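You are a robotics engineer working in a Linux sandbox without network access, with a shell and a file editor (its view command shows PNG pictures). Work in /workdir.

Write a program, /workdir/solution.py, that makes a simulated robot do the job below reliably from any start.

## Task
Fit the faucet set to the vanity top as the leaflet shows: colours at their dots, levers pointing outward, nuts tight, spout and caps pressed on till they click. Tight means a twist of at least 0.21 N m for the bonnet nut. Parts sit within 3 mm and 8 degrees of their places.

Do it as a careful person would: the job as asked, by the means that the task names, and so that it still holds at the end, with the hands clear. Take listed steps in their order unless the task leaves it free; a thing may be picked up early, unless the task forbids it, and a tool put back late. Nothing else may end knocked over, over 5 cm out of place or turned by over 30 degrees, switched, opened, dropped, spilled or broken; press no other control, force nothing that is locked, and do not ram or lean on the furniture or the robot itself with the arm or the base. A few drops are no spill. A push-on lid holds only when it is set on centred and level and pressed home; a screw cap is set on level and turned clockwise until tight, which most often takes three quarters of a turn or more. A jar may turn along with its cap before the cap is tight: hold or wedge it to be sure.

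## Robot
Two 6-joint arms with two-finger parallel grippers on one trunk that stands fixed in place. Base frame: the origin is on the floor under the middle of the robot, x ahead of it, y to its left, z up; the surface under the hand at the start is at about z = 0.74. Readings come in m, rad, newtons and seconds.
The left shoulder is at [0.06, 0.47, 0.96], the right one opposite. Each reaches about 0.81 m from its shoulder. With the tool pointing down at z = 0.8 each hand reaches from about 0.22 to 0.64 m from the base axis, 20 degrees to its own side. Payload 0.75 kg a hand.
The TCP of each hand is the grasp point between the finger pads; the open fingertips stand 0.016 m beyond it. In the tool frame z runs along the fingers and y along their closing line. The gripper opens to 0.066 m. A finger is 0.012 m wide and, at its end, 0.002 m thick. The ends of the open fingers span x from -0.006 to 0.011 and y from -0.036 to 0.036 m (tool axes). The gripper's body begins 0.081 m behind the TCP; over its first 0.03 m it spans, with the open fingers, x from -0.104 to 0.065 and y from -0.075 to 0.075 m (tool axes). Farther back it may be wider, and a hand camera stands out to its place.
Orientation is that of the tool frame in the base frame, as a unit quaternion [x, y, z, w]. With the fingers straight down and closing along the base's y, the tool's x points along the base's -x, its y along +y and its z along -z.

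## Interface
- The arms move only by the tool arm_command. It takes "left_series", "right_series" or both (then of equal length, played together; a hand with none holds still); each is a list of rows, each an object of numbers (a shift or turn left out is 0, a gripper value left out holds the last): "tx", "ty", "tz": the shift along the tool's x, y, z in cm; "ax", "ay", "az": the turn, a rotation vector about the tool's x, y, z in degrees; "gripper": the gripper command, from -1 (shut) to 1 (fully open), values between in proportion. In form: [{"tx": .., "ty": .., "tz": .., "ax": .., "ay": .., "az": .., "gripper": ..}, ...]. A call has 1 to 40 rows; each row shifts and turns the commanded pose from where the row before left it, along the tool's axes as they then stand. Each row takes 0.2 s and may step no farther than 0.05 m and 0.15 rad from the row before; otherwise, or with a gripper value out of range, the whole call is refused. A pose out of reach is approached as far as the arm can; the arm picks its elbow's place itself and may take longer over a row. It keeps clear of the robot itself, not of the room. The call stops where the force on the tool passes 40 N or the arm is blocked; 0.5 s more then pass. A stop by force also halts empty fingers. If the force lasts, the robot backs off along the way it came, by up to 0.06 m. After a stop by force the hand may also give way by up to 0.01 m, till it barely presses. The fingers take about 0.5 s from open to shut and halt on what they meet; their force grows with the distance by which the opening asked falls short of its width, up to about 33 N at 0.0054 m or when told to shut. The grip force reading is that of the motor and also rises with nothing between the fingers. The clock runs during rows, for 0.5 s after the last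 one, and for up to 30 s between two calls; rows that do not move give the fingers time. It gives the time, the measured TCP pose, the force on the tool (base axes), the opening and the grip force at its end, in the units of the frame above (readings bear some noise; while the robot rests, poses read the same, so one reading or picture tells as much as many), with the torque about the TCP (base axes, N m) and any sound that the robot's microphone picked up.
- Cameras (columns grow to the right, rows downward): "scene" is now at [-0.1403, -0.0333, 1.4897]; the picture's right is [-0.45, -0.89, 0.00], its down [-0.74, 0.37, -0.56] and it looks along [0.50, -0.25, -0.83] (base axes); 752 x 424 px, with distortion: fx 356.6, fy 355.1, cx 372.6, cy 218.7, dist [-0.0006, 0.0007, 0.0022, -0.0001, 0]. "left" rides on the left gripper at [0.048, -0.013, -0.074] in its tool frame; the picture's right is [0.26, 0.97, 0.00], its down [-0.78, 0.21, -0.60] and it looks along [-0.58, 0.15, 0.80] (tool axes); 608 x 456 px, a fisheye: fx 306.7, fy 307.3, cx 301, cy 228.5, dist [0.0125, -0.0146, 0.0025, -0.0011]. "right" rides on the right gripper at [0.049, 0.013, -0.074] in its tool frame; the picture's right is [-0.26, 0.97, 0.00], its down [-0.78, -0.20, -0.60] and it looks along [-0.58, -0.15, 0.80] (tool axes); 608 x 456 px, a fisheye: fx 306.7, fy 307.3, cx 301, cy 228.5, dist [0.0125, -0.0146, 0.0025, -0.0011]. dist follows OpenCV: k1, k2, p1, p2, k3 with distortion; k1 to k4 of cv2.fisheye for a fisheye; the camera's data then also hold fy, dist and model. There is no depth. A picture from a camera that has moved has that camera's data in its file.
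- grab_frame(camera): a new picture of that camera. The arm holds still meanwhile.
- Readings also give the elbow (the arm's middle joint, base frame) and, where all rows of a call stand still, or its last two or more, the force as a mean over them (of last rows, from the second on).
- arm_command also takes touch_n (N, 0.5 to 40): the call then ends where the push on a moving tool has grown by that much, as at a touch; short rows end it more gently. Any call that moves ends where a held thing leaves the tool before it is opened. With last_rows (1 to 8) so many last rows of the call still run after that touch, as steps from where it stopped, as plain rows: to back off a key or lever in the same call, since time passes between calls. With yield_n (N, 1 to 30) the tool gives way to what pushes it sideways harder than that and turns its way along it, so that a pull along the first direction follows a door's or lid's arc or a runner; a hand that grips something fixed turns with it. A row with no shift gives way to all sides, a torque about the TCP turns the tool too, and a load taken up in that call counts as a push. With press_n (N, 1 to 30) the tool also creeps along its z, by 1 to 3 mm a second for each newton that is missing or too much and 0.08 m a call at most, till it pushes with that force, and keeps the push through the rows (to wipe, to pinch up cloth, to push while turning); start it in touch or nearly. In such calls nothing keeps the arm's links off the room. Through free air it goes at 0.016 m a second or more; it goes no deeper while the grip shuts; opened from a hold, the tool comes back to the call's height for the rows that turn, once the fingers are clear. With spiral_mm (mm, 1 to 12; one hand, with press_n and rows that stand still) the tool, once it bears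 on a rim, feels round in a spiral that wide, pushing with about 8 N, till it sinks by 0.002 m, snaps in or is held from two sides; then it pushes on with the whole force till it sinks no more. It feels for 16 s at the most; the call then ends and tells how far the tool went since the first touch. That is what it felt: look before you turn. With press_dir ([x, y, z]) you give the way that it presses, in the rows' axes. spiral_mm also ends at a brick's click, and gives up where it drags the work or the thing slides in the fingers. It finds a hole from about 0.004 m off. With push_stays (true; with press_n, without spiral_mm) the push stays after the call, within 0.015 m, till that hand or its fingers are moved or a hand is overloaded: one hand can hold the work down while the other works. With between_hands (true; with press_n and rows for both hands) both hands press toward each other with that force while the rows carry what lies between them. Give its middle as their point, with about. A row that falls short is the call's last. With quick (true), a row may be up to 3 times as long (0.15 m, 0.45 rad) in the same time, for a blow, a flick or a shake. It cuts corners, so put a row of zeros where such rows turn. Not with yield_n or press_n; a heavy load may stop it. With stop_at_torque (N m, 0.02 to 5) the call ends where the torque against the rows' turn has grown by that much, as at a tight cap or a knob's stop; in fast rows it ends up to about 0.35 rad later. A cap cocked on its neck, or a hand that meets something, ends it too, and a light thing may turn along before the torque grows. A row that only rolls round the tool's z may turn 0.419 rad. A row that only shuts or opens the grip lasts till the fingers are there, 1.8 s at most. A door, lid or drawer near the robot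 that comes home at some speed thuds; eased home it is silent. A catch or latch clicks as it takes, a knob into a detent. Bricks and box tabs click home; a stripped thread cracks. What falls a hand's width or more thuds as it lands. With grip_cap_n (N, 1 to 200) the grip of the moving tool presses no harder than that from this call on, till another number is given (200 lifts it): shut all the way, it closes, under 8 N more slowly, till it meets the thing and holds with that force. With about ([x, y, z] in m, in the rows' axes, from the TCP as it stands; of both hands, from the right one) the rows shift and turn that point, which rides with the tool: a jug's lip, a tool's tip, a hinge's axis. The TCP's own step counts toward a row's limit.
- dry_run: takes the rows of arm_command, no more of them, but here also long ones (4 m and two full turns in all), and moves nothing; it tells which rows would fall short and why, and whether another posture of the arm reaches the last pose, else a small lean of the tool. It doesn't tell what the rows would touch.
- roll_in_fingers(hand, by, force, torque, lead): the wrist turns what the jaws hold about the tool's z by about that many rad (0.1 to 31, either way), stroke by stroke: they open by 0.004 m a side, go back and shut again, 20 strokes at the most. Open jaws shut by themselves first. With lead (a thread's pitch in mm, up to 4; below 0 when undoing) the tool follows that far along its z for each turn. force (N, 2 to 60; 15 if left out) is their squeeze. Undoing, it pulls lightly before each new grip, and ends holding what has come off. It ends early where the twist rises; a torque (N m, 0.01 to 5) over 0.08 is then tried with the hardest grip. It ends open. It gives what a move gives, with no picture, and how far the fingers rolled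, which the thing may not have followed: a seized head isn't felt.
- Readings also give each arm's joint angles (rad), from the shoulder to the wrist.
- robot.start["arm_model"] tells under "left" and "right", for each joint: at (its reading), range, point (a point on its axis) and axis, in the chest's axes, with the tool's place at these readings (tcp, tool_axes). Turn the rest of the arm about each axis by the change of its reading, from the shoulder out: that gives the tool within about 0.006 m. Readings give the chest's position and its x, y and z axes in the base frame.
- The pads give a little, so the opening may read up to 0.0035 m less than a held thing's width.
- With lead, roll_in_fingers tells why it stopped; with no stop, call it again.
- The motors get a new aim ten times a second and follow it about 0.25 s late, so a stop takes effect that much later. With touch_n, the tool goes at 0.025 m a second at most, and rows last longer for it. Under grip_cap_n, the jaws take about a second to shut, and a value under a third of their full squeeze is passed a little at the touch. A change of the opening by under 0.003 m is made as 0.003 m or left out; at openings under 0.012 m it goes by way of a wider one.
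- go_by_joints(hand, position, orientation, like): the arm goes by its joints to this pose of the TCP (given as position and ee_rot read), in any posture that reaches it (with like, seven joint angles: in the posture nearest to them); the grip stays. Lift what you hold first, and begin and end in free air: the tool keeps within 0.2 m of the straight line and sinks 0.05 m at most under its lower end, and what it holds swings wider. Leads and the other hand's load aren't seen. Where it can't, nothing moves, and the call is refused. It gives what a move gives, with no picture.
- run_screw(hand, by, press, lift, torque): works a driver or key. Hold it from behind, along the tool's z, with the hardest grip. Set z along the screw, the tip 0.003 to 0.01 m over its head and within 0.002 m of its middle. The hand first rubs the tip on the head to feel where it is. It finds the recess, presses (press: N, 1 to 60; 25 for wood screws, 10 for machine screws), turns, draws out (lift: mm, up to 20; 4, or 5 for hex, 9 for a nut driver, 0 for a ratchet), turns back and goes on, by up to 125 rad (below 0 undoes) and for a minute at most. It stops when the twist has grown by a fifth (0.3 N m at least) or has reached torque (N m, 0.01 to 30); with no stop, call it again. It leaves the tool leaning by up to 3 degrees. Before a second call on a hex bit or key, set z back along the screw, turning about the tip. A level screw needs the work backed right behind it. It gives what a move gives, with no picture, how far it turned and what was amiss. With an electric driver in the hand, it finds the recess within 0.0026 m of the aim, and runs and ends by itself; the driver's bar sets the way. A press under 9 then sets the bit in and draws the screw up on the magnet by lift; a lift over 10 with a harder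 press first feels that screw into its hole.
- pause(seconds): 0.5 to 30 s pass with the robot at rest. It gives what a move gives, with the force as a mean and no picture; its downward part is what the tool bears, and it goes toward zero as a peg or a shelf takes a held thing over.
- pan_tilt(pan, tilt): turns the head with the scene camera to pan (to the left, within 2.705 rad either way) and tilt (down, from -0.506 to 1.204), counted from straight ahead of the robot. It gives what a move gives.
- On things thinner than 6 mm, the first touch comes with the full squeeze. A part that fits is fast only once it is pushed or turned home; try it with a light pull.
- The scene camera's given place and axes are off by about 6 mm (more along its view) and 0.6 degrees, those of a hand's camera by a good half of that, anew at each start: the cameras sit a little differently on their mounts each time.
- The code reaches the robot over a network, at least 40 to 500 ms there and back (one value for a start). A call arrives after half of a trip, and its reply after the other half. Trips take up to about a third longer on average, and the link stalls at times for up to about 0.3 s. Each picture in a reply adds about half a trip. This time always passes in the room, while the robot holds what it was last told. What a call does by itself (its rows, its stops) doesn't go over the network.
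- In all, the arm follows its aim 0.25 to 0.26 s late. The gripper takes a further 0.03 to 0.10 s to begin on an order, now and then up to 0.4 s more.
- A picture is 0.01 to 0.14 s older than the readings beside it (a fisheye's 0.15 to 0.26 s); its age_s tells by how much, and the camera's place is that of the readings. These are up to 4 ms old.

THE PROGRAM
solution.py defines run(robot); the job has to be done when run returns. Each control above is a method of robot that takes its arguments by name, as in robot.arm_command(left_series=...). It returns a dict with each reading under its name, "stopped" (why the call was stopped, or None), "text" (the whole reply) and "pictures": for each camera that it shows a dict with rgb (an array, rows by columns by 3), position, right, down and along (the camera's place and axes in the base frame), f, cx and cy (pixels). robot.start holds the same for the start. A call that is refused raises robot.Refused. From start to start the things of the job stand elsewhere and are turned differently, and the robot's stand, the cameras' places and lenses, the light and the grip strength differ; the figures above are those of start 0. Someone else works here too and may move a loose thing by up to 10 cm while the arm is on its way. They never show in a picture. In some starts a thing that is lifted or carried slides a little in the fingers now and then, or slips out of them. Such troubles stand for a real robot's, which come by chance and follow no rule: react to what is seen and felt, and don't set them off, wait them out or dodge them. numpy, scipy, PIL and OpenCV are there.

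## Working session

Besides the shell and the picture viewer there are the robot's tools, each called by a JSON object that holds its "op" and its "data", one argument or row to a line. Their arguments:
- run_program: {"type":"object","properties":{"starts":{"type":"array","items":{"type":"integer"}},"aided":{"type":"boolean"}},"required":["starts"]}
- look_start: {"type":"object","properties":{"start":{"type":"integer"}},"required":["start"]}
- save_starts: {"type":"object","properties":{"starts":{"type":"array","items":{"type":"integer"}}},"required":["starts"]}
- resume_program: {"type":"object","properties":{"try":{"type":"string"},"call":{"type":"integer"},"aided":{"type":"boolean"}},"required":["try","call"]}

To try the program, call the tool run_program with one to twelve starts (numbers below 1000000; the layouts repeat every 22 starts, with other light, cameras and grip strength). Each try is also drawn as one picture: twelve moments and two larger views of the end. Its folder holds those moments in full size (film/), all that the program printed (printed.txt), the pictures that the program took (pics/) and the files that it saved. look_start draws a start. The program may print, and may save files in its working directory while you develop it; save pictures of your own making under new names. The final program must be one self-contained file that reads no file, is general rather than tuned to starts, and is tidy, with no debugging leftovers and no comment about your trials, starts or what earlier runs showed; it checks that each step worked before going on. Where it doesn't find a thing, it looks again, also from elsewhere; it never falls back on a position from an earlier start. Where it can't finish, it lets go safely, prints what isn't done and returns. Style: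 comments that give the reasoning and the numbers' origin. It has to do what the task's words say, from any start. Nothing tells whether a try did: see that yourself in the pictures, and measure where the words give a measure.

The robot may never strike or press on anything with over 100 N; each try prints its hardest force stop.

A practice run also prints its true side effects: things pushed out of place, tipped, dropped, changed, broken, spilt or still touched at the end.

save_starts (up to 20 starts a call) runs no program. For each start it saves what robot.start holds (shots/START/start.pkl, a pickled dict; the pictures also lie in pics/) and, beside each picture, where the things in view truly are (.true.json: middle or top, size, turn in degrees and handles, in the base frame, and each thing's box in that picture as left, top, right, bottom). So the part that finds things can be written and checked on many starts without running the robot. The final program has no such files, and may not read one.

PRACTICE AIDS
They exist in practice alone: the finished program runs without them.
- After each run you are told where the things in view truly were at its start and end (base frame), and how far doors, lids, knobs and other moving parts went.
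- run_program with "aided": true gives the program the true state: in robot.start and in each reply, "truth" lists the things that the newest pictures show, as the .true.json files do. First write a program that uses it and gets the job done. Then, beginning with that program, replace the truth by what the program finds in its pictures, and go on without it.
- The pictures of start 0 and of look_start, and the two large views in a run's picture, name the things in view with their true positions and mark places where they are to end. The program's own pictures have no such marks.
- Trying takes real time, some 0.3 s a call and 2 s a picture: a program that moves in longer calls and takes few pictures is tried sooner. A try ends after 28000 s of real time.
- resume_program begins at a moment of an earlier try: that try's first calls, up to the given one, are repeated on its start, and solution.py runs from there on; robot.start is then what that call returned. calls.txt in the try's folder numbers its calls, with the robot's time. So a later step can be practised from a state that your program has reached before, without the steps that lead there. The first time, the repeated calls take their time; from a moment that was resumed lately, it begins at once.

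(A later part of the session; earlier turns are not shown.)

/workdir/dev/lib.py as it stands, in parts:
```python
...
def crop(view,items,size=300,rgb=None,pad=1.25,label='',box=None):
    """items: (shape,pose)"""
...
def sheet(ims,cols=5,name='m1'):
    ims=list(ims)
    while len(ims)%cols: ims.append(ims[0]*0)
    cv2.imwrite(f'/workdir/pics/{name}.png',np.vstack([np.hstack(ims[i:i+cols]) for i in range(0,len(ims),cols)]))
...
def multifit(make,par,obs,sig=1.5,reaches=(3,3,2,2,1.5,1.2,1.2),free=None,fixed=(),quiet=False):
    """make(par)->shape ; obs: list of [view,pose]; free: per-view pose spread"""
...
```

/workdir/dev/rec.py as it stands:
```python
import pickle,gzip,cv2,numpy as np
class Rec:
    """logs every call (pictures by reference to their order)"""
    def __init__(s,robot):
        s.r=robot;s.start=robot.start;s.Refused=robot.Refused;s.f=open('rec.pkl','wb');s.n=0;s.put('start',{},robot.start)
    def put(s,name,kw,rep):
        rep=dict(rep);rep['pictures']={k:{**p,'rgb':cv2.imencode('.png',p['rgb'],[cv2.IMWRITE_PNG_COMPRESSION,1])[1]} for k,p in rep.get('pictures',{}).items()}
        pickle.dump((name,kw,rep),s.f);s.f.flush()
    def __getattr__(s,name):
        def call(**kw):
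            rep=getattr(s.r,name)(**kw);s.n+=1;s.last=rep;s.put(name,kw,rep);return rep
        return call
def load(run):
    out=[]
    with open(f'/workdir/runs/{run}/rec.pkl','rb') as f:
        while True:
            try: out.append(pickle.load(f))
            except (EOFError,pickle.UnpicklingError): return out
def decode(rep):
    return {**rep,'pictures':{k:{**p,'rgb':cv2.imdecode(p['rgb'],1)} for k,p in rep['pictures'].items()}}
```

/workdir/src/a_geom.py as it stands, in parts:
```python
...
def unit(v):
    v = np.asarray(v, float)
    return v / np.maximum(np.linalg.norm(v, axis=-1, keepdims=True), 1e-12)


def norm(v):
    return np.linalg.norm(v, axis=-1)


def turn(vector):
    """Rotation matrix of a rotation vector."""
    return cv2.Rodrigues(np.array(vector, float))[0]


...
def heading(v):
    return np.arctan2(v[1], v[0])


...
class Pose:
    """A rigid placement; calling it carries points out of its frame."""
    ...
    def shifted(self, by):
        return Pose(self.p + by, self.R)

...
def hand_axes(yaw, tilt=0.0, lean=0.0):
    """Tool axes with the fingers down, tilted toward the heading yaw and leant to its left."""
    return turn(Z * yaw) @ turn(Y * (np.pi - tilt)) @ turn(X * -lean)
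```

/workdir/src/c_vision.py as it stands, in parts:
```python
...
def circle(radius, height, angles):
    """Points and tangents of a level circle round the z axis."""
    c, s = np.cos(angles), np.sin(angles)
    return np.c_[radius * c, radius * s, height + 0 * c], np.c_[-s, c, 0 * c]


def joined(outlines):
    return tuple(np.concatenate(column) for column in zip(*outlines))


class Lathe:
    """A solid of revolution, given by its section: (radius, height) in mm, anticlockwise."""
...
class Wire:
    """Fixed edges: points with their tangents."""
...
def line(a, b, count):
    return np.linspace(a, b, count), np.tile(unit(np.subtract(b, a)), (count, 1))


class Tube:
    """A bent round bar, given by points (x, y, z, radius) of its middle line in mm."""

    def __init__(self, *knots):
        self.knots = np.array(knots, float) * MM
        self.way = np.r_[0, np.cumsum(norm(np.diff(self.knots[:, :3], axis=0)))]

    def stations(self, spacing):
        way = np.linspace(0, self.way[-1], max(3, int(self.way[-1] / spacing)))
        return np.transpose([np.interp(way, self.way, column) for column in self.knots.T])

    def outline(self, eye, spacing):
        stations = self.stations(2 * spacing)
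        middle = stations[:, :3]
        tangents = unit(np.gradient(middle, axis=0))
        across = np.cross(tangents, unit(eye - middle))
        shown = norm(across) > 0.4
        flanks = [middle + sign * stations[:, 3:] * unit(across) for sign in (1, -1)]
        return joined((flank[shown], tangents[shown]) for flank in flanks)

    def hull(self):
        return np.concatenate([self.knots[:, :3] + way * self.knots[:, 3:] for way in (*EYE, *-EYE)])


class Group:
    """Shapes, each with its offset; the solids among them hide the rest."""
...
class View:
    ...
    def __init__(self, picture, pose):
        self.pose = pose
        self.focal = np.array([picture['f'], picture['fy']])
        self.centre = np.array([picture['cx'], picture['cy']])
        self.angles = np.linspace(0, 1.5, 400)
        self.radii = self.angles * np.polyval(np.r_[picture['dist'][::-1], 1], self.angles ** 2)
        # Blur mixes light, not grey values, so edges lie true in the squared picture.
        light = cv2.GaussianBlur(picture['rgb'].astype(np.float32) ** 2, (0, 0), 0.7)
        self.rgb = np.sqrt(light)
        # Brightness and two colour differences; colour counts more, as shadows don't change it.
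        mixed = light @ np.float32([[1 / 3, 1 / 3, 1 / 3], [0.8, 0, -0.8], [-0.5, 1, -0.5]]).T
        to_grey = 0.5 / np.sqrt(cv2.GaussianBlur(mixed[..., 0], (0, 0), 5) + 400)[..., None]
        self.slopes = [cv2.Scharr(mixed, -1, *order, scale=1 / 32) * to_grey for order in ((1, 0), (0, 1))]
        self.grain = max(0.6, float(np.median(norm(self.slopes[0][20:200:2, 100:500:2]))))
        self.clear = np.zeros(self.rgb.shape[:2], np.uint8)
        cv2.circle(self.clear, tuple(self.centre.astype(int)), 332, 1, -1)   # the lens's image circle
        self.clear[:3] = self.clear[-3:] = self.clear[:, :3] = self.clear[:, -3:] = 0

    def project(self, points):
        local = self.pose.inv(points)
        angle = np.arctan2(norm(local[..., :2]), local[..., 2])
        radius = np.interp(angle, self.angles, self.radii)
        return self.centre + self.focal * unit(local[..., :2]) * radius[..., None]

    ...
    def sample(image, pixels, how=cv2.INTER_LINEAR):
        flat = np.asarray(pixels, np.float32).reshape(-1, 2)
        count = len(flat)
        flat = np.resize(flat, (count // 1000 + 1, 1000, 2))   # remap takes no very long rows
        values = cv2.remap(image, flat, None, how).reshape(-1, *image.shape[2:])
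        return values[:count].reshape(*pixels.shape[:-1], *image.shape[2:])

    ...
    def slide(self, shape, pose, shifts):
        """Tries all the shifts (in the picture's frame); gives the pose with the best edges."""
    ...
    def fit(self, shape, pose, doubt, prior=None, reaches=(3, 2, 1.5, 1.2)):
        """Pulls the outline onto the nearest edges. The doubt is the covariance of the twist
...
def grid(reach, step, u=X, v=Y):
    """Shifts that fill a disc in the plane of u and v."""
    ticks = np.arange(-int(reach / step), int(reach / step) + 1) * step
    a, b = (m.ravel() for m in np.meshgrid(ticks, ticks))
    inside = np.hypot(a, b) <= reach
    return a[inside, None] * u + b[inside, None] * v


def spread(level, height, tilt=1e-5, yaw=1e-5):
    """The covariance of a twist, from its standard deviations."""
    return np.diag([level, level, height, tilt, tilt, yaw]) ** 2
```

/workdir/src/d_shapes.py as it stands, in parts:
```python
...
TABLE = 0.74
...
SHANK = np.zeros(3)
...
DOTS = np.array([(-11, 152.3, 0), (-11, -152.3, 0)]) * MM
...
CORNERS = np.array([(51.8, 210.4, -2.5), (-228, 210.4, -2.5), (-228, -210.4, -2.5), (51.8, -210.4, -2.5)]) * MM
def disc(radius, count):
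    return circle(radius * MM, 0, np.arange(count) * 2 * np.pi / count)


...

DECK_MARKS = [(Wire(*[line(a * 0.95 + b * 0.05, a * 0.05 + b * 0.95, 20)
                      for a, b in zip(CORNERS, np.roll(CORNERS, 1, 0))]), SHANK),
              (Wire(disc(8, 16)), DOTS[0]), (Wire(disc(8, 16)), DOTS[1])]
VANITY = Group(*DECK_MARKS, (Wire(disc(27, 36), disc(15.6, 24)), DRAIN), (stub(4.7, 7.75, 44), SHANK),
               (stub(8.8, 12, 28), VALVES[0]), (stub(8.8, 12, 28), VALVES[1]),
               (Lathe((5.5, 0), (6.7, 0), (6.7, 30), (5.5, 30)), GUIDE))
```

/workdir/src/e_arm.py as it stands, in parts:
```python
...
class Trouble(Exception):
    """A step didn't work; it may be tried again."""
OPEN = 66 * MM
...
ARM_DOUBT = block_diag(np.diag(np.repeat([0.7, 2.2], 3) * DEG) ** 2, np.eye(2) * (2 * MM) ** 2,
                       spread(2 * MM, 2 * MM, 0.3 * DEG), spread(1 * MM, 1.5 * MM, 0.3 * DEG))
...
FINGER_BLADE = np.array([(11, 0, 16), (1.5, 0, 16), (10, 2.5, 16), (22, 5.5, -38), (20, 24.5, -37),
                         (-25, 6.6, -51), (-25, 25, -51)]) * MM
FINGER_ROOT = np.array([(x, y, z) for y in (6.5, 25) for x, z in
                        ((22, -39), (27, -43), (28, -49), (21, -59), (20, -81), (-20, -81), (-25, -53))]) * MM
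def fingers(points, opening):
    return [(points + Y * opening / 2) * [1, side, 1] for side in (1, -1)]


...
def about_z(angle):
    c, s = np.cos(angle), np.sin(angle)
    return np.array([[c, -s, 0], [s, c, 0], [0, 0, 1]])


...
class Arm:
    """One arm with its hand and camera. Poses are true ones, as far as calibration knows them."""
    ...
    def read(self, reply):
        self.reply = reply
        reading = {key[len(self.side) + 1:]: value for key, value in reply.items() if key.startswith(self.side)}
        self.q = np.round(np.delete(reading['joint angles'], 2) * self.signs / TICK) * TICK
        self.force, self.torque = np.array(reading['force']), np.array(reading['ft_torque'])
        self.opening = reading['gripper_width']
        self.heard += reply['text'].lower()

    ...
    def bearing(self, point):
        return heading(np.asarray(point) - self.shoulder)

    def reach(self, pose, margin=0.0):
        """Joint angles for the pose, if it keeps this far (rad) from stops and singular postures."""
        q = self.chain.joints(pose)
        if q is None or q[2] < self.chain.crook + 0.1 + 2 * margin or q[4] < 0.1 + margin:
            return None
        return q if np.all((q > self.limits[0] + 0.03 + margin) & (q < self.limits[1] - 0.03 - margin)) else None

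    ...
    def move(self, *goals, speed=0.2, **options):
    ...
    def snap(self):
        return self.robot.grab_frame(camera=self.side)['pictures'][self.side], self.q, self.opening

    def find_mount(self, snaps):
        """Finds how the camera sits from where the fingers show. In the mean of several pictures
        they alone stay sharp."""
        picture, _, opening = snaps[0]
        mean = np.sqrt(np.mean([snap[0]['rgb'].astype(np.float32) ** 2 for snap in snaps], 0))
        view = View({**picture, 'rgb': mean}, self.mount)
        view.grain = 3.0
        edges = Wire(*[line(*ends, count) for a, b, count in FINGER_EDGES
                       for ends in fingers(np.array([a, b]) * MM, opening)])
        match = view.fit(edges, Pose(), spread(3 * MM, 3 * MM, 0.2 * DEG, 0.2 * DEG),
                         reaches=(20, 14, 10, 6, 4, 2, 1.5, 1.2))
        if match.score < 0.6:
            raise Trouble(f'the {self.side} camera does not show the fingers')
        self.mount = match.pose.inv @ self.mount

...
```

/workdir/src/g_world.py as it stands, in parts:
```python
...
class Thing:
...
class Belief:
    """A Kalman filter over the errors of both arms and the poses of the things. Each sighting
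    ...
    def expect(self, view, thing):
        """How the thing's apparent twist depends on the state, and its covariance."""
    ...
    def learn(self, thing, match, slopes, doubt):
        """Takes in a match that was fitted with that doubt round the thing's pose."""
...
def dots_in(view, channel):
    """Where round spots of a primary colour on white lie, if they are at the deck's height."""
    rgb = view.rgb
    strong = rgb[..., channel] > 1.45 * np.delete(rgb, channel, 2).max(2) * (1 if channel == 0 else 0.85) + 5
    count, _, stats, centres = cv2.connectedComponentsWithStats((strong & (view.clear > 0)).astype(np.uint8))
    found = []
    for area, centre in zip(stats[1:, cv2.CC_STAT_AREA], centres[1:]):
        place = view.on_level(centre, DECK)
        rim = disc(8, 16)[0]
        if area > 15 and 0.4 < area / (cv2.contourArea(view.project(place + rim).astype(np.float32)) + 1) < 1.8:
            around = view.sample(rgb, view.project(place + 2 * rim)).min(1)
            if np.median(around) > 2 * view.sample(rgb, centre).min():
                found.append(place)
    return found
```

View /workdir/pics/m1.png

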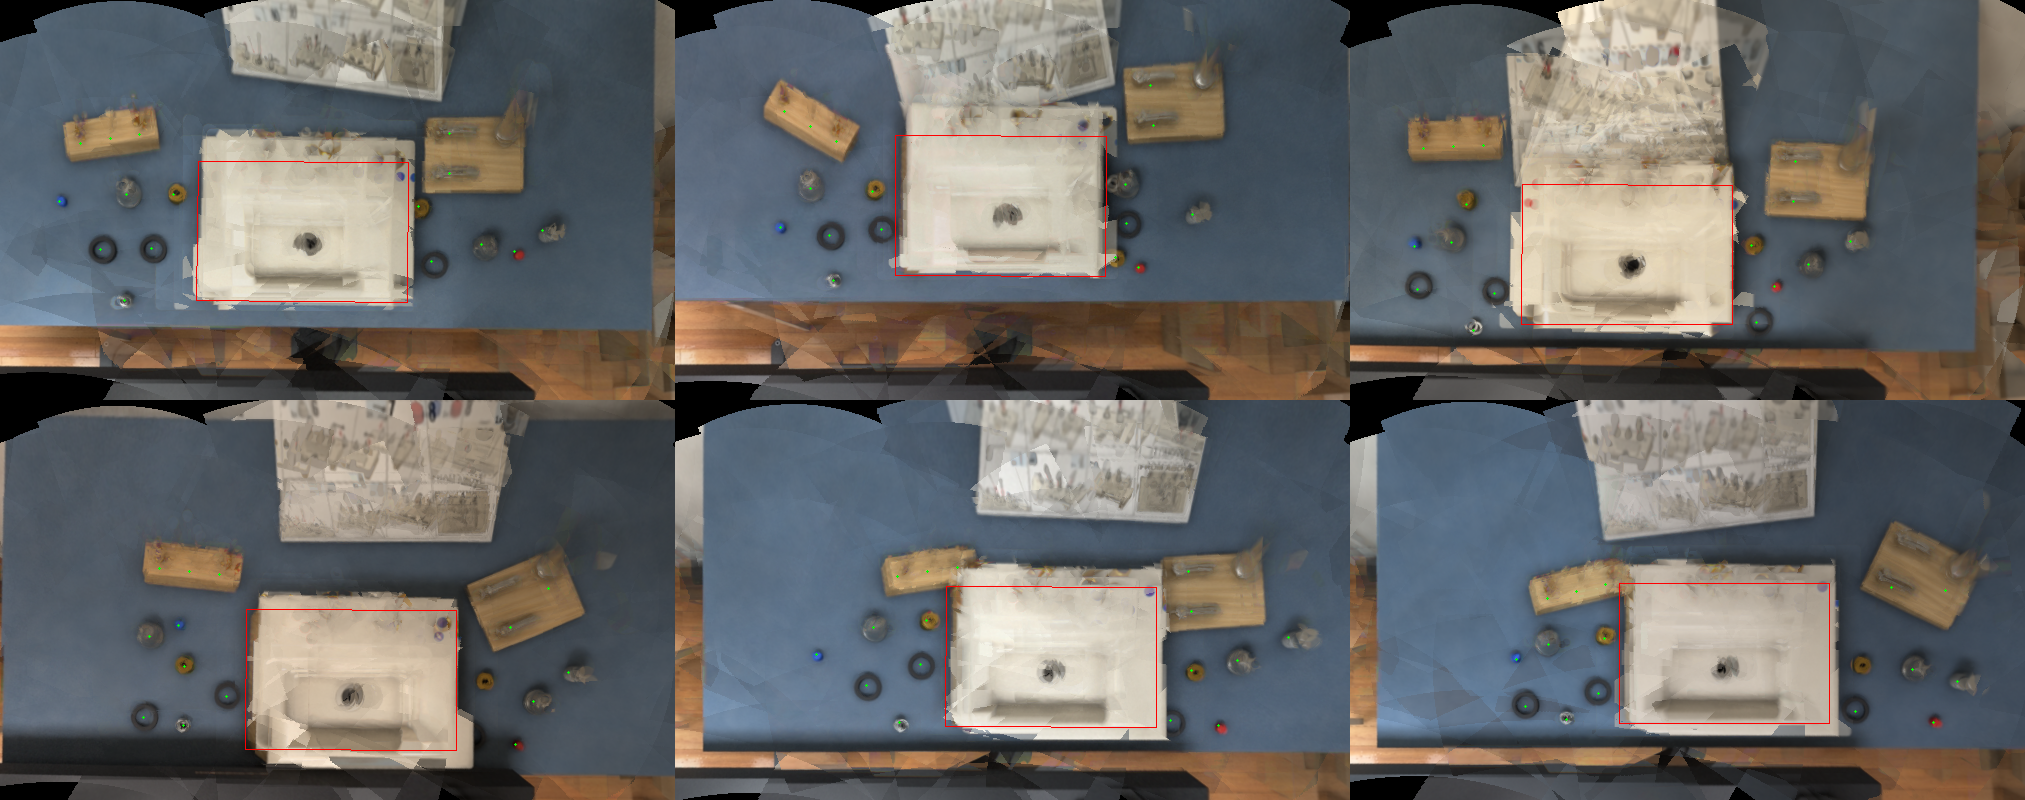

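```bash
cd /workdir && python3 - <<'EOF'
s=open('src/c_vision.py').read()
s=s.replace('''class Tube:''','''class Slab:
    """A flat top with rounded edges, which show sharply only on the sides away from the eye."""

    def __init__(self, corners):
        self.sides = list(zip(corners, np.roll(corners, -1, 0)))

    def outline(self, eye, spacing):
        return joined(line(0.95 * a + 0.05 * b, 0.05 * a + 0.95 * b, 20)
                      for a, b in self.sides if np.cross(unit(b - a), eye - a)[2] > 0.01)


class Tube:''')
s=s.replace("self.rgb = np.sqrt(light)","self.rgb = np.sqrt(light).astype(np.uint8)")
s=s.replace('''        self.slopes = [cv2.Scharr(mixed, -1, *order, scale=1 / 32) * to_grey for order in ((1, 0), (0, 1))]
        self.grain = max(0.6, float(np.median(norm(self.slopes[0][20:200:2, 100:500:2]))))''','''        # The slopes are in 32nds of a grey value per pixel.
        self.slopes = [np.int16(cv2.Scharr(mixed, -1, *order) * to_grey) for order in ((1, 0), (0, 1))]
        self.grain = max(20, float(np.median(norm(self.slopes[0][20:200:2, 100:500:2]))))''')
open('src/c_vision.py','w').write(s)
s=open('src/e_arm.py').read()
s=s.replace("view.grain = 3.0","view.grain = 100")
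open('src/e_arm.py','w').write(s)
s=open('src/d_shapes.py').read()
a=s.index('DECK_MARKS =');b=s.index('VANITY =')
s=s[:a]+"DECK_MARKS = [(Slab(CORNERS), SHANK), (Wire(disc(8, 16)), DOTS[0]), (Wire(disc(8, 16)), DOTS[1])]\n"+s[b:]
open('src/d_shapes.py','w').write(s)
s=open('src/g_world.py').read()
s=s.replace("    rgb = view.rgb\n","    rgb = view.rgb.astype(np.float32)\n")
s+='''

class Scene:
    """The vanity and the parts, as far as they have been seen."""

    def __init__(self, arms):
        self.arms, self.belief, self.vanity, self.parts = arms, Belief(), None, []

    def find_vanity(self, views):
        """Finds the vanity by its two dots and calibrates both arms on it."""
        pairs = [(view, red, blue) for view in views for red in dots_in(view, 0) for blue in dots_in(view, 2)]
        pairs.sort(key=lambda pair: abs(norm(pair[1] - pair[2]) - norm(DOTS[0] - DOTS[1])))
        for first, red, blue in pairs[:8]:
            self.red_side = int(red[1] < blue[1])
            R = turn(Z * heading(np.cross(blue - red if self.red_side else red - blue, Z)))
            self.vanity = Thing('vanity', VANITY, Pose((red + blue) / 2 - R @ DOTS.mean(0), R))
            self.reopen()
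            if self.sight_vanity(first):
                break
        else:
            raise Trouble('the vanity was not found')
        views = sorted(views, key=lambda view: norm(view.pose.p - first.pose.p))
        missed = [view for view in views[1:] if not self.sight_vanity(view)]
        for view in missed:
            self.sight_vanity(view)
        # The first corrections are too large to be linear, so the filter starts over from there.
        self.reopen()
        used = [view.arm for view in views if self.sight_vanity(view)]
        if min(used.count(arm) for arm in self.arms) < 2:
            raise Trouble('the vanity was seen too seldom')

    def reopen(self):
        self.belief.doubt(self.vanity, spread(0.03, 0.3 * MM, 0.05 * DEG, 0.1))
        for arm in self.arms:
            self.belief.doubt(arm, ARM_DOUBT)

    def sight_vanity(self, view):
        vanity = self.vanity
        slopes, doubt = self.belief.expect(view, vanity)
        unsure = np.sqrt(doubt[0, 0] + doubt[1, 1])
        match = view.fit(vanity.shape, vanity.pose, doubt)
        if match.score < 0.65 and match.seen > 0.2 and unsure > 2 * MM:
            shifts = [dot - vanity.pose(DOTS[side]) for channel, side in ((0, self.red_side), (2, 1 - self.red_side))
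                      for dot in dots_in(view, channel)]
            for shift in [np.zeros(3)] + [shift for shift in shifts if norm(shift) < 4 * unsure]:
                rough = view.fit(Group(*DECK_MARKS), vanity.pose.shifted(shift), doubt, vanity.pose,
                                 (25, 18, 12, 8, 5))
                match = max(match, view.fit(vanity.shape, rough.pose, doubt, vanity.pose), key=lambda m: m.score)
        if match.score < 0.58 or match.seen < 0.2:
            return False
        self.belief.learn(vanity, match, slopes, doubt)
        return True
'''
open('src/g_world.py','w').write(s)
EOF
cat > src/f_room.py <<'EOF'
# ---------------------------------------------------------------- room to move

def box(xs, ys, zs):
    return np.array(list(itertools.product(xs, ys, zs))) * MM


def filled(corners, spacing):
    """Points on the lines between all corners of a convex body."""
    return np.concatenate([np.linspace(a, b, int(norm(a - b) / spacing) + 2)
                           for a, b in itertools.combinations(corners, 2)])


# The hand behind its fingers: the fingers' rail, the camera, the housing opposite it, the wrist.
HAND_BODY = [box((-20, 20), (-75, 75), (-81, -111)), box((35, 65), (-28, 28), (-76, -105)),
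             box((-104, -30), (-32, 32), (-100, -145)), box((-35, 35), (-35, 35), (-111, -240))]
BODY_POINTS = np.concatenate([filled(corners, 18 * MM) for corners in HAND_BODY])
FINGER_POINTS = np.r_[filled(np.r_[FINGER_BLADE, [(-6 * MM, 3 * MM, 6 * MM)]], 8 * MM), FINGER_ROOT]


def hand_points(opening):
    return np.concatenate([BODY_POINTS, *fingers(FINGER_POINTS, opening)])


class Terrain:
    """A map of how high things stand on and round the table."""
    CELL, CORNER, SIZE = 2 * MM, np.array([-0.2, -1.1]), (600, 900)

    def __init__(self, bodies):
        slices = []
        for points in bodies:
            levels = np.linspace(points[:, 2].min(), points[:, 2].max(), 5)
            slices += [(top, points[points[:, 2] >= foot - 1e-9]) for foot, top in zip(levels, levels[1:])]
        self.heights = np.full(self.SIZE, TABLE, np.float32)
        for top, points in sorted(slices, key=lambda piece: piece[0]):
            cv2.fillConvexPoly(self.heights, cv2.convexHull(np.int32(np.c_[self.cells(points)[::-1]])), top)
        self.widened = {0: self.heights}

    def cells(self, points):
        cells = np.clip((points[..., :2] - self.CORNER) / self.CELL + 0.5, 0, np.subtract(self.SIZE, 1))
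        return cells[..., 0].astype(int), cells[..., 1].astype(int)

    def height(self, points, margin=0):
        """The greatest height within the margin round each point."""
        if margin not in self.widened:
            size = 2 * round(margin / self.CELL) + 1
            brush = cv2.getStructuringElement(cv2.MORPH_ELLIPSE, (size, size))
            self.widened[margin] = cv2.dilate(self.heights, brush)
        return self.widened[margin][self.cells(points)]

    def headroom(self, points, margin):
        return (points[:, 2] - self.height(points, margin)).min()
EOF
cat > solution.py <<'EOF'
exec(open('/workdir/dev/lib.py').read())
import rec
def sight(arm,target,far,yaw=0,tilt=0,lean=0):
    for more in np.arange(0,80,3)*DEG:
        R=hand_axes(arm.bearing(target)+yaw*DEG,tilt*DEG,lean*DEG)
        R=turn(about_z(arm.bearing(target))[:,1]*-more)@R
        pose=Pose(target-R@(np.array([.048,0,-.074])+far*unit([-0.25,0,1])),R)
        if arm.reach(pose,0.12) is not None: return pose
def run(robot):
    st=int(os.getcwd().split('start')[-1]);T=pickle.load(open('/workdir/dev/truth.pkl','rb'))[st]
    robot=rec.Rec(robot);sys.stdout=open('out.txt','w',buffering=1)
    R,L=Arm(robot,'right'),Arm(robot,'left');V=[]
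    park={L:Pose((.3,.35,1.05),hand_axes(0)),R:Pose((.3,-.4,1.05),hand_axes(0))}
    L.move(park[L])
    for arm,tour in ((R,[(.48,-.15,.42,-20,0,0),(.42,-.25,.45,-35,0,0),(.47,-.33,.38,30,5,-15),(.42,-.4,.4,50,0,0)]),
                     (L,[(.28,0,.34,20,-15,10),(.38,-.15,.42,-20,0,0),(.42,-.2,.45,25,0,0)])):
        sn=[]
        for x,y,far,*a in tour:
            arm.move(sight(arm,np.array([x,y,.74]),far,*a));sn.append(arm.snap())
        arm.move(park[arm]);arm.find_mount(sn);V+=[arm.view(*x) for x in sn]
    S=Scene([R,L]);S.find_vanity(V);vp=S.vanity.pose;print(vp.p)
    bodies=[vp(box((-228,52),(-210,210),(-85,0))),vp(box((-20,50),(-120,120),(0,45))),vp(box((130,400),(-290,290),(0,250))),box((-200,180),(-800,600),(700,830))]
    for t in T: bodies.append(Pose(t['centre'],turn(Z*t['yaw']*DEG))(box(*[(-500*x,500*x) for x in t['size']])))
    ter=Terrain(bodies);H=hand_points(OPEN);rng=np.random.default_rng(st)
    for arm,names in ((R,['lever','spout','stopper','bell','red index']),(L,['blue-banded','pin','sleeve','nut','ring'])):
        for n in names:
            c=[t for t in T if n in t['name']]
            if not c: continue
            t=min(c,key=lambda t:norm(arm.shoulder-t['centre']));c=np.array(t['centre']);cands=[]
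            for i in range(600):
                g=sight(arm,c,{'spout':.24,'pin':.17,'lever':.16}.get(n,.145),rng.uniform(-130,130),rng.uniform(-25,50),rng.uniform(-25,25))
                if g is not None and ter.headroom(g(H),.02)>.015 and arm.reach(g.shifted(Z*.03)) is not None: cands.append(g)
            if not cands: continue
            D=np.array([unit(g(arm.mount.p)-c) for g in cands]);ch=[D[:,2].argmax()]
            for i in range(6 if n in('spout','lever') else 3): ch.append((D@D[ch].T).max(1).argmin())
            for i in ch:
                def up(p):
                    for back in np.arange(0,.3,.01):
                        u=Pose(np.r_[(p.p-back*unit((p.p-arm.shoulder)*[1,1,0]))[:2],1.0],hand_axes(heading(-p.R[:,0]+p.R[:,2])))
                        if arm.reach(u,.05) is not None: return u
                    return park[arm]
                arm.move(up(arm.pose),up(cands[i]),cands[i].shifted(Z*.03),cands[i]);arm.snap();print(robot.n,n)
        arm.move(up(arm.pose),park[arm])
EOF
```

```text
(no output)
```

{"op": "run_program", "data": {
  "starts": [0,17]
}}

```text
start 0: the program ran to its end; ended at 519 s after 137 calls; force stops 0; side effects: none; picture: runs/009_start0/film.png
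truly, at the start (base frame, m): red-banded cartridge middle [0.458, -0.014, 0.782], turned -122.0 degrees; handle bell middle [0.362, 0.064, 0.763], turned -74.0 degrees; faucet lever middle [0.528, -0.6, 0.766], turned -97.0 degrees; blue-banded cartridge middle [0.522, 0.088, 0.782], turned -122.0 degrees; handle bell middle [0.34, -0.662, 0.763], turned -75.0 degrees; faucet lever middle [0.607, -0.61, 0.766], turned -97.0 degrees; base ring middle [0.238, -0.037, 0.744], turned -73.0 degrees; base ring middle [0.294, -0.549, 0.744], turned -91.0 degrees; base ring middle [0.23, 0.096, 0.744], turned -101.0 degrees; seal sleeve middle [0.294, 0.074, 0.749], turned -76.0 degrees; lift pin middle [0.49, 0.037, 0.79], turned -122.0 degrees; drain stopper middle [0.342, -0.769, 0.762], turned -77.0 degrees; bonnet nut middle [0.362, -0.069, 0.749], turned -70.0 degrees; red index cap middle [0.235, -0.691, 0.747], turned -88.0 degrees; blue index cap middle [0.334, 0.164, 0.747], turned -57.0 degrees; faucet spout middle [0.557, -0.704, 0.829], turned -97.0 degrees
truly, at the end (base frame, m): red-banded cartridge middle [0.458, -0.014, 0.782], turned -122.0 degrees; handle bell middle [0.362, 0.064, 0.763], turned -74.0 degrees; faucet lever middle [0.528, -0.6, 0.766], turned -97.0 degrees; blue-banded cartridge middle [0.522, 0.088, 0.782], turned -122.0 degrees; handle bell middle [0.34, -0.662, 0.763], turned -75.0 degrees; faucet lever middle [0.607, -0.61, 0.766], turned -97.0 degrees; base ring middle [0.238, -0.037, 0.744], turned -73.0 degrees; base ring middle [0.294, -0.549, 0.744], turned -91.0 degrees; base ring middle [0.23, 0.096, 0.744], turned -101.0 degrees; seal sleeve middle [0.294, 0.074, 0.749], turned -76.0 degrees; lift pin middle [0.49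, 0.037, 0.79], turned -122.0 degrees; drain stopper middle [0.342, -0.769, 0.762], turned -77.0 degrees; bonnet nut middle [0.362, -0.069, 0.749], turned -70.0 degrees; red index cap middle [0.235, -0.691, 0.747], turned -88.0 degrees; bonnet nut middle [0.209, -0.528, 0.749], turned -110.0 degrees; blue index cap middle [0.334, 0.164, 0.747], turned -57.0 degrees

start 17: the program ran to its end; ended at 571 s after 143 calls; force stops 0; side effects: none; picture: runs/009_start17/film.png
truly, at the start (base frame, m): red-banded cartridge middle [0.589, 0.063, 0.782], turned -85.0 degrees; handle bell middle [0.43, 0.101, 0.763], turned -106.0 degrees; faucet lever middle [0.495, -0.555, 0.766], turned -95.0 degrees; blue-banded cartridge middle [0.578, 0.183, 0.782], turned -85.0 degrees; handle bell middle [0.358, -0.597, 0.763], turned -95.0 degrees; faucet lever middle [0.575, -0.562, 0.766], turned -95.0 degrees; base ring middle [0.286, 0.014, 0.744], turned -91.0 degrees; base ring middle [0.292, -0.513, 0.744], turned -92.0 degrees; base ring middle [0.345, 0.106, 0.744], turned -111.0 degrees; seal sleeve middle [0.235, 0.107, 0.749], turned -93.0 degrees; lift pin middle [0.583, 0.123, 0.79], turned -85.0 degrees; drain stopper middle [0.374, -0.7, 0.762], turned -64.0 degrees; bonnet nut middle [0.4, 0.005, 0.749], turned -70.0 degrees; red index cap middle [0.233, -0.65, 0.747], turned -97.0 degrees; blue index cap middle [0.365, 0.22, 0.747], turned -76.0 degrees; faucet spout middle [0.529, -0.658, 0.829], turned -95.0 degrees
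truly, at the end (base frame, m): red-banded cartridge middle [0.589, 0.063, 0.782], turned -85.0 degrees; handle bell middle [0.43, 0.101, 0.763], turned -106.0 degrees; faucet lever middle [0.495, -0.555, 0.766], turned -95.0 degrees; blue-banded cartridge middle [0.578, 0.183, 0.782], turned -85.0 degrees; handle bell middle [0.358, -0.597, 0.763], turned -95.0 degrees; faucet lever middle [0.575, -0.562, 0.766], turned -95.0 degrees; base ring middle [0.286, 0.014, 0.744], turned -91.0 degrees; base ring middle [0.292, -0.513, 0.744], turned -92.0 degrees; base ring middle [0.345, 0.106, 0.744], turned -111.0 degrees; seal sleeve middle [0.235, 0.107, 0.749], turned -93.0 degrees; lift pin middle [0.583, 0.123, 0.79], turned -85.0 degrees; drain stopper middle [0.374, -0.7, 0.762], turned -64.0 degrees; bonnet nut middle [0.4, 0.005, 0.749], turned -70.0 degrees; red index cap middle [0.233, -0.65, 0.747], turned -97.0 degrees; bonnet nut middle [0.355, -0.486, 0.749], turned -86.0 degrees; blue index cap middle [0.365, 0.22, 0.747], turned -76.0 degrees
```

```bash
cd /workdir && cat > dev/v1.py <<'EOF'
exec(open('/workdir/dev/lib.py').read())
import rec,time
TT=pickle.load(open('dev/truth.pkl','rb'))
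def load(run):
    L=rec.load(run)
    class Rb: start=rec.decode(L[0][2])
    arms={k:Arm(Rb,k) for k in ('right','left')};sn={'right':[],'left':[]};tags={}
    for l in open(f'runs/{run}/out.txt'):
        w=l.strip().split(' ',1)
        if w[0].isdigit(): tags[int(w[0])]=w[1]
    for i,(n,k,r) in enumerate(L):
        if n=='arm_command':
            for a in arms.values(): a.read(r)
        if n=='grab_frame': a=arms[k['camera']];sn[a.side].append((rec.decode(r)['pictures'][a.side],a.q,a.opening,tags.get(i)))
    V=[]
    for a in arms.values():
        a.find_mount([x[:3] for x in sn[a.side][:5]])
        for x in sn[a.side]: V.append(a.view(*x[:3]));V[-1].tag=x[3];V[-1].raw=x[0]['rgb']
    S=Scene(list(arms.values()));S.find_vanity([v for v in V if v.tag is None])
    for w in V: w.pose=w.arm.chain.pose(w.q)@w.arm.mount
    return V,S
def closeups():
    O={}
    for s in (0,17):
        V,S=load(f'009_start{s}')
        for v in V:
            if v.tag:
                t=min([t for t in TT[s] if v.tag in t['name']],key=lambda t:norm(v.arm.shoulder-t['centre']));v.S=S
                O.setdefault(v.tag,[]).append([v,Pose([*t['centre'][:2],t['foot_top_z'][0]],turn(Z*t['yaw']*DEG))])
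    return O
def side(v,pose,r,h0,h1,k,n=None):
    """rectify on the vertical plane through the axis, with mm grid"""
    u=unit(np.cross(Z,v.pose.p-pose.p)) if n is None else n
    a,b=np.meshgrid(np.arange(-r,r,1/k),np.arange(h1,h0,-1/k));P=pose.p+(a[...,None]*u+b[...,None]*Z)*MM
    im=np.clip(v.sample(v.raw,v.project(P),cv2.INTER_CUBIC)*1.2,0,255).astype(np.uint8)[...,::-1].copy()
    for x in range(-r//10*10,r,10):
        for z in range(h0//10*10,h1,10): cv2.circle(im,(int((x+r)*k),int((h1-z)*k)),2 if x%50==0 and z%50==0 else 1,(0,255,0) if x%50 and z%50 else (0,0,255),-1)
    return im
EOF
cat > dev/b5.py <<'EOF'
exec(open('/workdir/dev/v1.py').read())
O=closeups();ims=[]
for n,r,h0,h1,k in (('stopper',35,-15,55,5),('bell',35,-15,55,5),('blue-banded',35,10,80,5),('pin',35,25,95,5),('nut',25,-15,35,7)):
    v,p=min(O[n],key=lambda o:unit(o[0].pose.p-o[1].p)[2]);print(n,unit(v.pose.p-p.p)[2]);ims.append(side(v,p,r,h0,h1,k)[:350,:350])
for n,r,h0,h1,k,ax in (('spout',88,-16,160,2,1),('lever',50,-40,60,3.5,0)):
    for v,p in sorted(O[n],key=lambda o:-abs(unit(o[0].pose.p-o[1].p)@o[1].R[:,1-ax]))[:3 if ax else 2]: print(n,p.p,p.inv(v.pose.p));ims.append(side(v,p,r,h0,h1,k,p.R[:,ax])[:350,:350])
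sheet(ims,5)
EOF
python3 dev/b5.py
```

```text
stopper 0.5122219620640369
bell 0.5118774395925606
blue-banded 0.5134552338965926
pin 0.4836373206742075
nut 0.45368419349395395
spout [ 0.53 -0.66  0.76] [ 0.22 -0.04  0.16]
spout [ 0.53 -0.66  0.76] [-0.21 -0.06  0.18]
spout [ 0.56 -0.7   0.76] [ 0.2  -0.09  0.16]
lever [ 0.49 -0.56  0.76] [ 0.   -0.15  0.08]
lever [ 0.53 -0.6   0.76] [ 0.02 -0.14  0.09]
```

View /workdir/pics/m1.png

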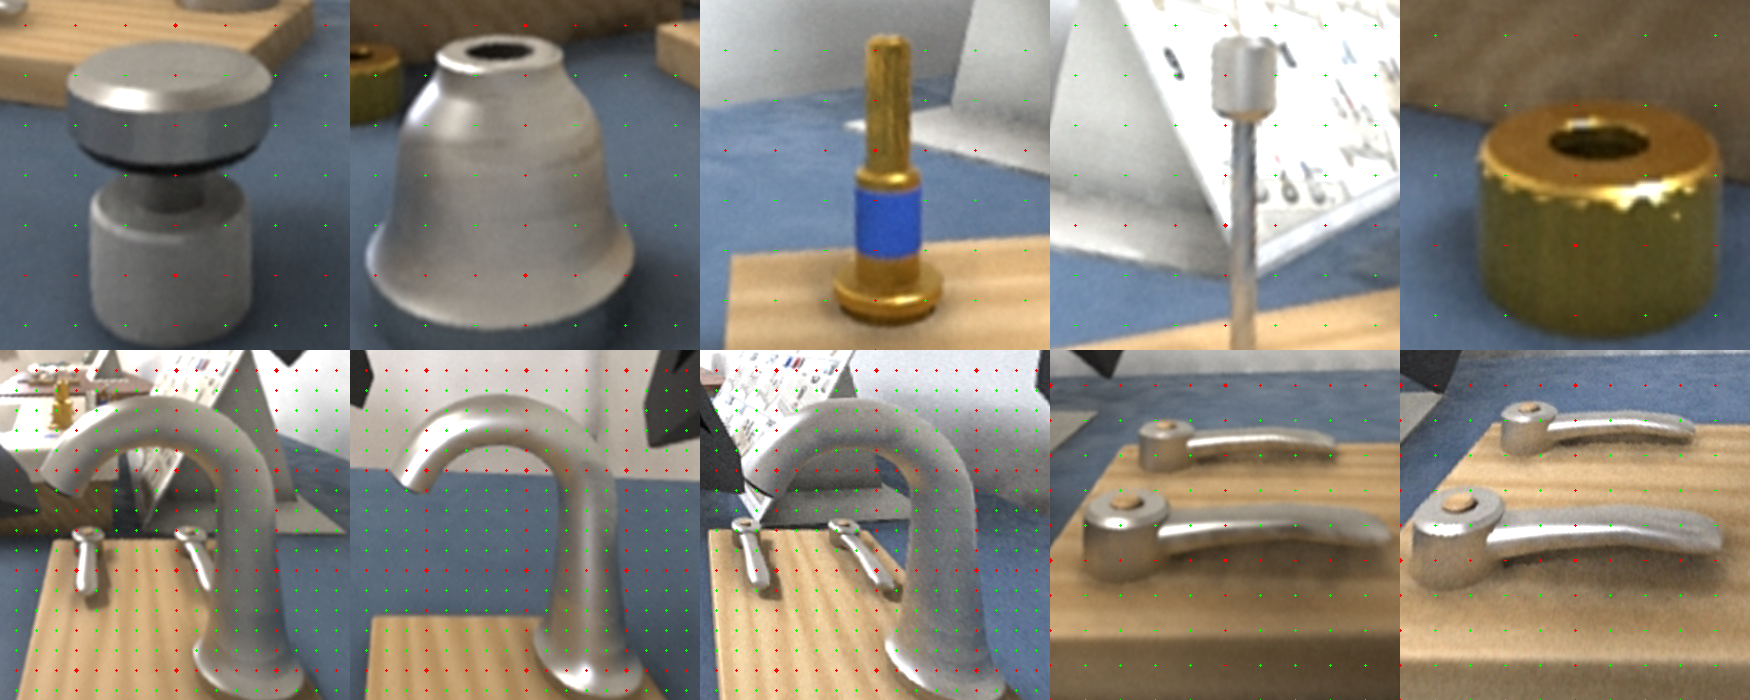

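```bash
cd /workdir && cat > dev/b6.py <<'EOF'
exec(open('/workdir/dev/v1.py').read())
O=closeups();ims=[]
def L(expr): return lambda p: eval(expr,globals(),dict(p))
def spout(p):
    a=np.linspace(0,150,11)*DEG
    return Group((Lathe((0,0),(p['r0'],0),(p['r0'],p['h0']),(p['r1'],8),(p['r2'],16),(p['r3'],35),(p['r4'],60),(0,60)),SHANK),
      (Tube((0,0,60,p['r4']),*[(p['R']*(1-np.cos(t)),0,p['H']+p['R']*np.sin(t),p['r5']+(p['r6']-p['r5'])*t/a[-1]) for t in a]),SHANK))
def lever(p):
    return Group((Lathe((p['ri'],0),(p['r'],0),(p['r'],p['h']-p['c']),(p['r']-p['c'],p['h']),(p['ri'],p['h'])),SHANK),
      (Tube((13,0,p['z0'],p['w0']),(30,0,p['z1'],p['w1']),(50,0,p['z2'],p['w2']),(67,0,p['z3'],p['w3'])),SHANK))
M={'stopper':(L('Lathe((0,0),(rb,0),(rb,hb),(rn,hb),(rn,hg),(rg,hg),(rg,h1),(r,h1),(r,h2),(rt,h),(0,h))'),dict(rb=15,hb=19,rn=7,hg=31,rg=16.5,h1=33,r=19,h2=43,rt=17,h=45),('r',)),
'bell':(L('Lathe((ri,0),(r,0),(r,h0),(r1,11),(r2,16),(r3,28),(r4,35),(r5,40),(rt,44),(rt,h),(ri,h))'),dict(ri=6.3,r=25.5,h0=6,r1=22,r2=20.5,r3=19,r4=17.5,r5=14,rt=11.3,h=46),()),
'red index':(L('Lathe((0,0),(r,0),(r,h1),(rt,h),(0,h))'),dict(r=9,h1=11.5,rt=7.3,h=13.5),()),
'blue-banded':(L('Lathe((0,22),(r,22),(r,h1),(rb,h1),(rb,h2),(rs,h2),(rs,h),(0,h))'),dict(r=10.5,h1=25,rb=6.3,h2=44,rs=4.3,h=73),()),
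'pin':(L('Lathe((0,22),(rr,22),(rr,h1),(r,h1),(r,h2),(rt,h),(0,h))'),dict(rr=2.3,h1=73,r=6.3,h2=86,rt=4.5,h=88),()),
'sleeve':(L('Lathe((ri,0),(r,0),(r,h),(ri,h))'),dict(ri=8.5,r=12,h=18),()),
'nut':(L('Lathe((ri,0),(r,0),(r,h1),(rt,h),(ri,h))'),dict(ri=6.7,r=16,h1=17,rt=15,h=18),()),
'ring':(L('Lathe((ri,0),(r,0),(r,h),(ri,h))'),dict(ri=19,r=26.5,h=8),()),
'spout':(spout,dict(r0=25,h0=2,r1=19,r2=16.5,r3=14,r4=12,R=46,H=85,r5=11.5,r6=10.5),()),
'lever':(lever,dict(ri=4.5,r=12,h=16,c=1,z0=9,z1=10,z2=10,z3=8,w0=4.5,w1=5,w2=6,w3=6),())}
for n,(mk,par,fx) in M.items():
    obs=O[n]
    for o in obs:
        v,p=o
        if n=='spout': p=Pose([*p((0,.038,0))[:2],.758],p.R@turn(-Z*np.pi/2))
        if n=='lever': p=Pose([*p((-.03,0,0))[:2],.758],p.R)
        if n not in('spout','lever','pin','blue-banded'): p.p[2]=.74
        r=unit(p.p-v.pose.p);u=unit(np.cross(r,X));o[1]=v.slide(mk(par),p,grid(.008,.0005,u,np.cross(r,u)))
    print(n,end=' ');p=multifit(mk,par,obs,free=np.array([1e-3,1e-3,1e-3,.005,.005,.02]),fixed=fx)
    for v,q in obs[:3]: m=v.fit(mk(p),q,spread(1e-3,1e-3));ims.append(crop(v,[(mk(p),q)],200,label='%.2f'%m.score))
sheet(ims,9)
EOF
python3 dev/b6.py
```

```text
stopper 8 views, mad 0.18 rb=14.82(0.04) hb=18.10(0.10) rn=6.84(0.08) hg=29.94(0.12) rg=17.49(0.10) h1=32.63(0.09) h2=41.02(0.09) rt=16.57(0.04) h=43.60(0.09)
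bell 8 views, mad 0.18 ri=6.79(0.04) r=25.57(0.06) h0=8.90(0.08) r1=23.28(0.13) r2=21.46(0.10) r3=20.03(0.08) r4=17.71(0.10) r5=13.75(0.13) rt=11.81(0.04) h=46.09(0.11)
red index 8 views, mad 0.14 r=8.87(0.04) h1=10.89(0.18) rt=6.98(0.04) h=13.17(0.11)
blue-banded 8 views, mad 0.25 r=10.53(0.05) h1=25.64(0.09) rb=6.49(0.04) h2=44.42(0.11) rs=4.43(0.03) h=71.91(0.16)
pin 8 views, mad 0.20 rr=2.43(0.03) h1=74.10(0.24) r=6.52(0.04) h2=86.26(0.24) rt=4.48(0.08) h=88.31(0.24)
sleeve 8 views, mad 0.24 ri=8.80(0.04) r=12.15(0.04) h=16.48(0.08)
nut 8 views, mad 0.24 ri=6.97(0.04) r=16.13(0.05) h1=15.92(0.42) rt=15.70(0.05) h=17.87(0.09)
ring 8 views, mad 0.25 ri=18.39(0.05) r=26.37(0.07) h=7.57(0.04)
spout 14 views, mad 0.25 r0=25.35(0.10) h0=1.21(0.46) r1=20.29(0.26) r2=18.47(0.16) r3=16.34(0.13) r4=13.55(0.10) R=45.77(0.28) H=82.75(0.32) r5=12.52(0.12) r6=10.73(0.10)
lever 14 views, mad 0.28 ri=4.38(0.05) r=11.60(0.04) h=15.82(0.07) c=0.03(0.03) z0=11.12(0.23) z1=10.43(0.21) z2=11.60(0.28) z3=8.34(0.36) w0=4.61(0.12) w1=5.11(0.07) w2=4.97(0.08) w3=5.73(0.11)
```

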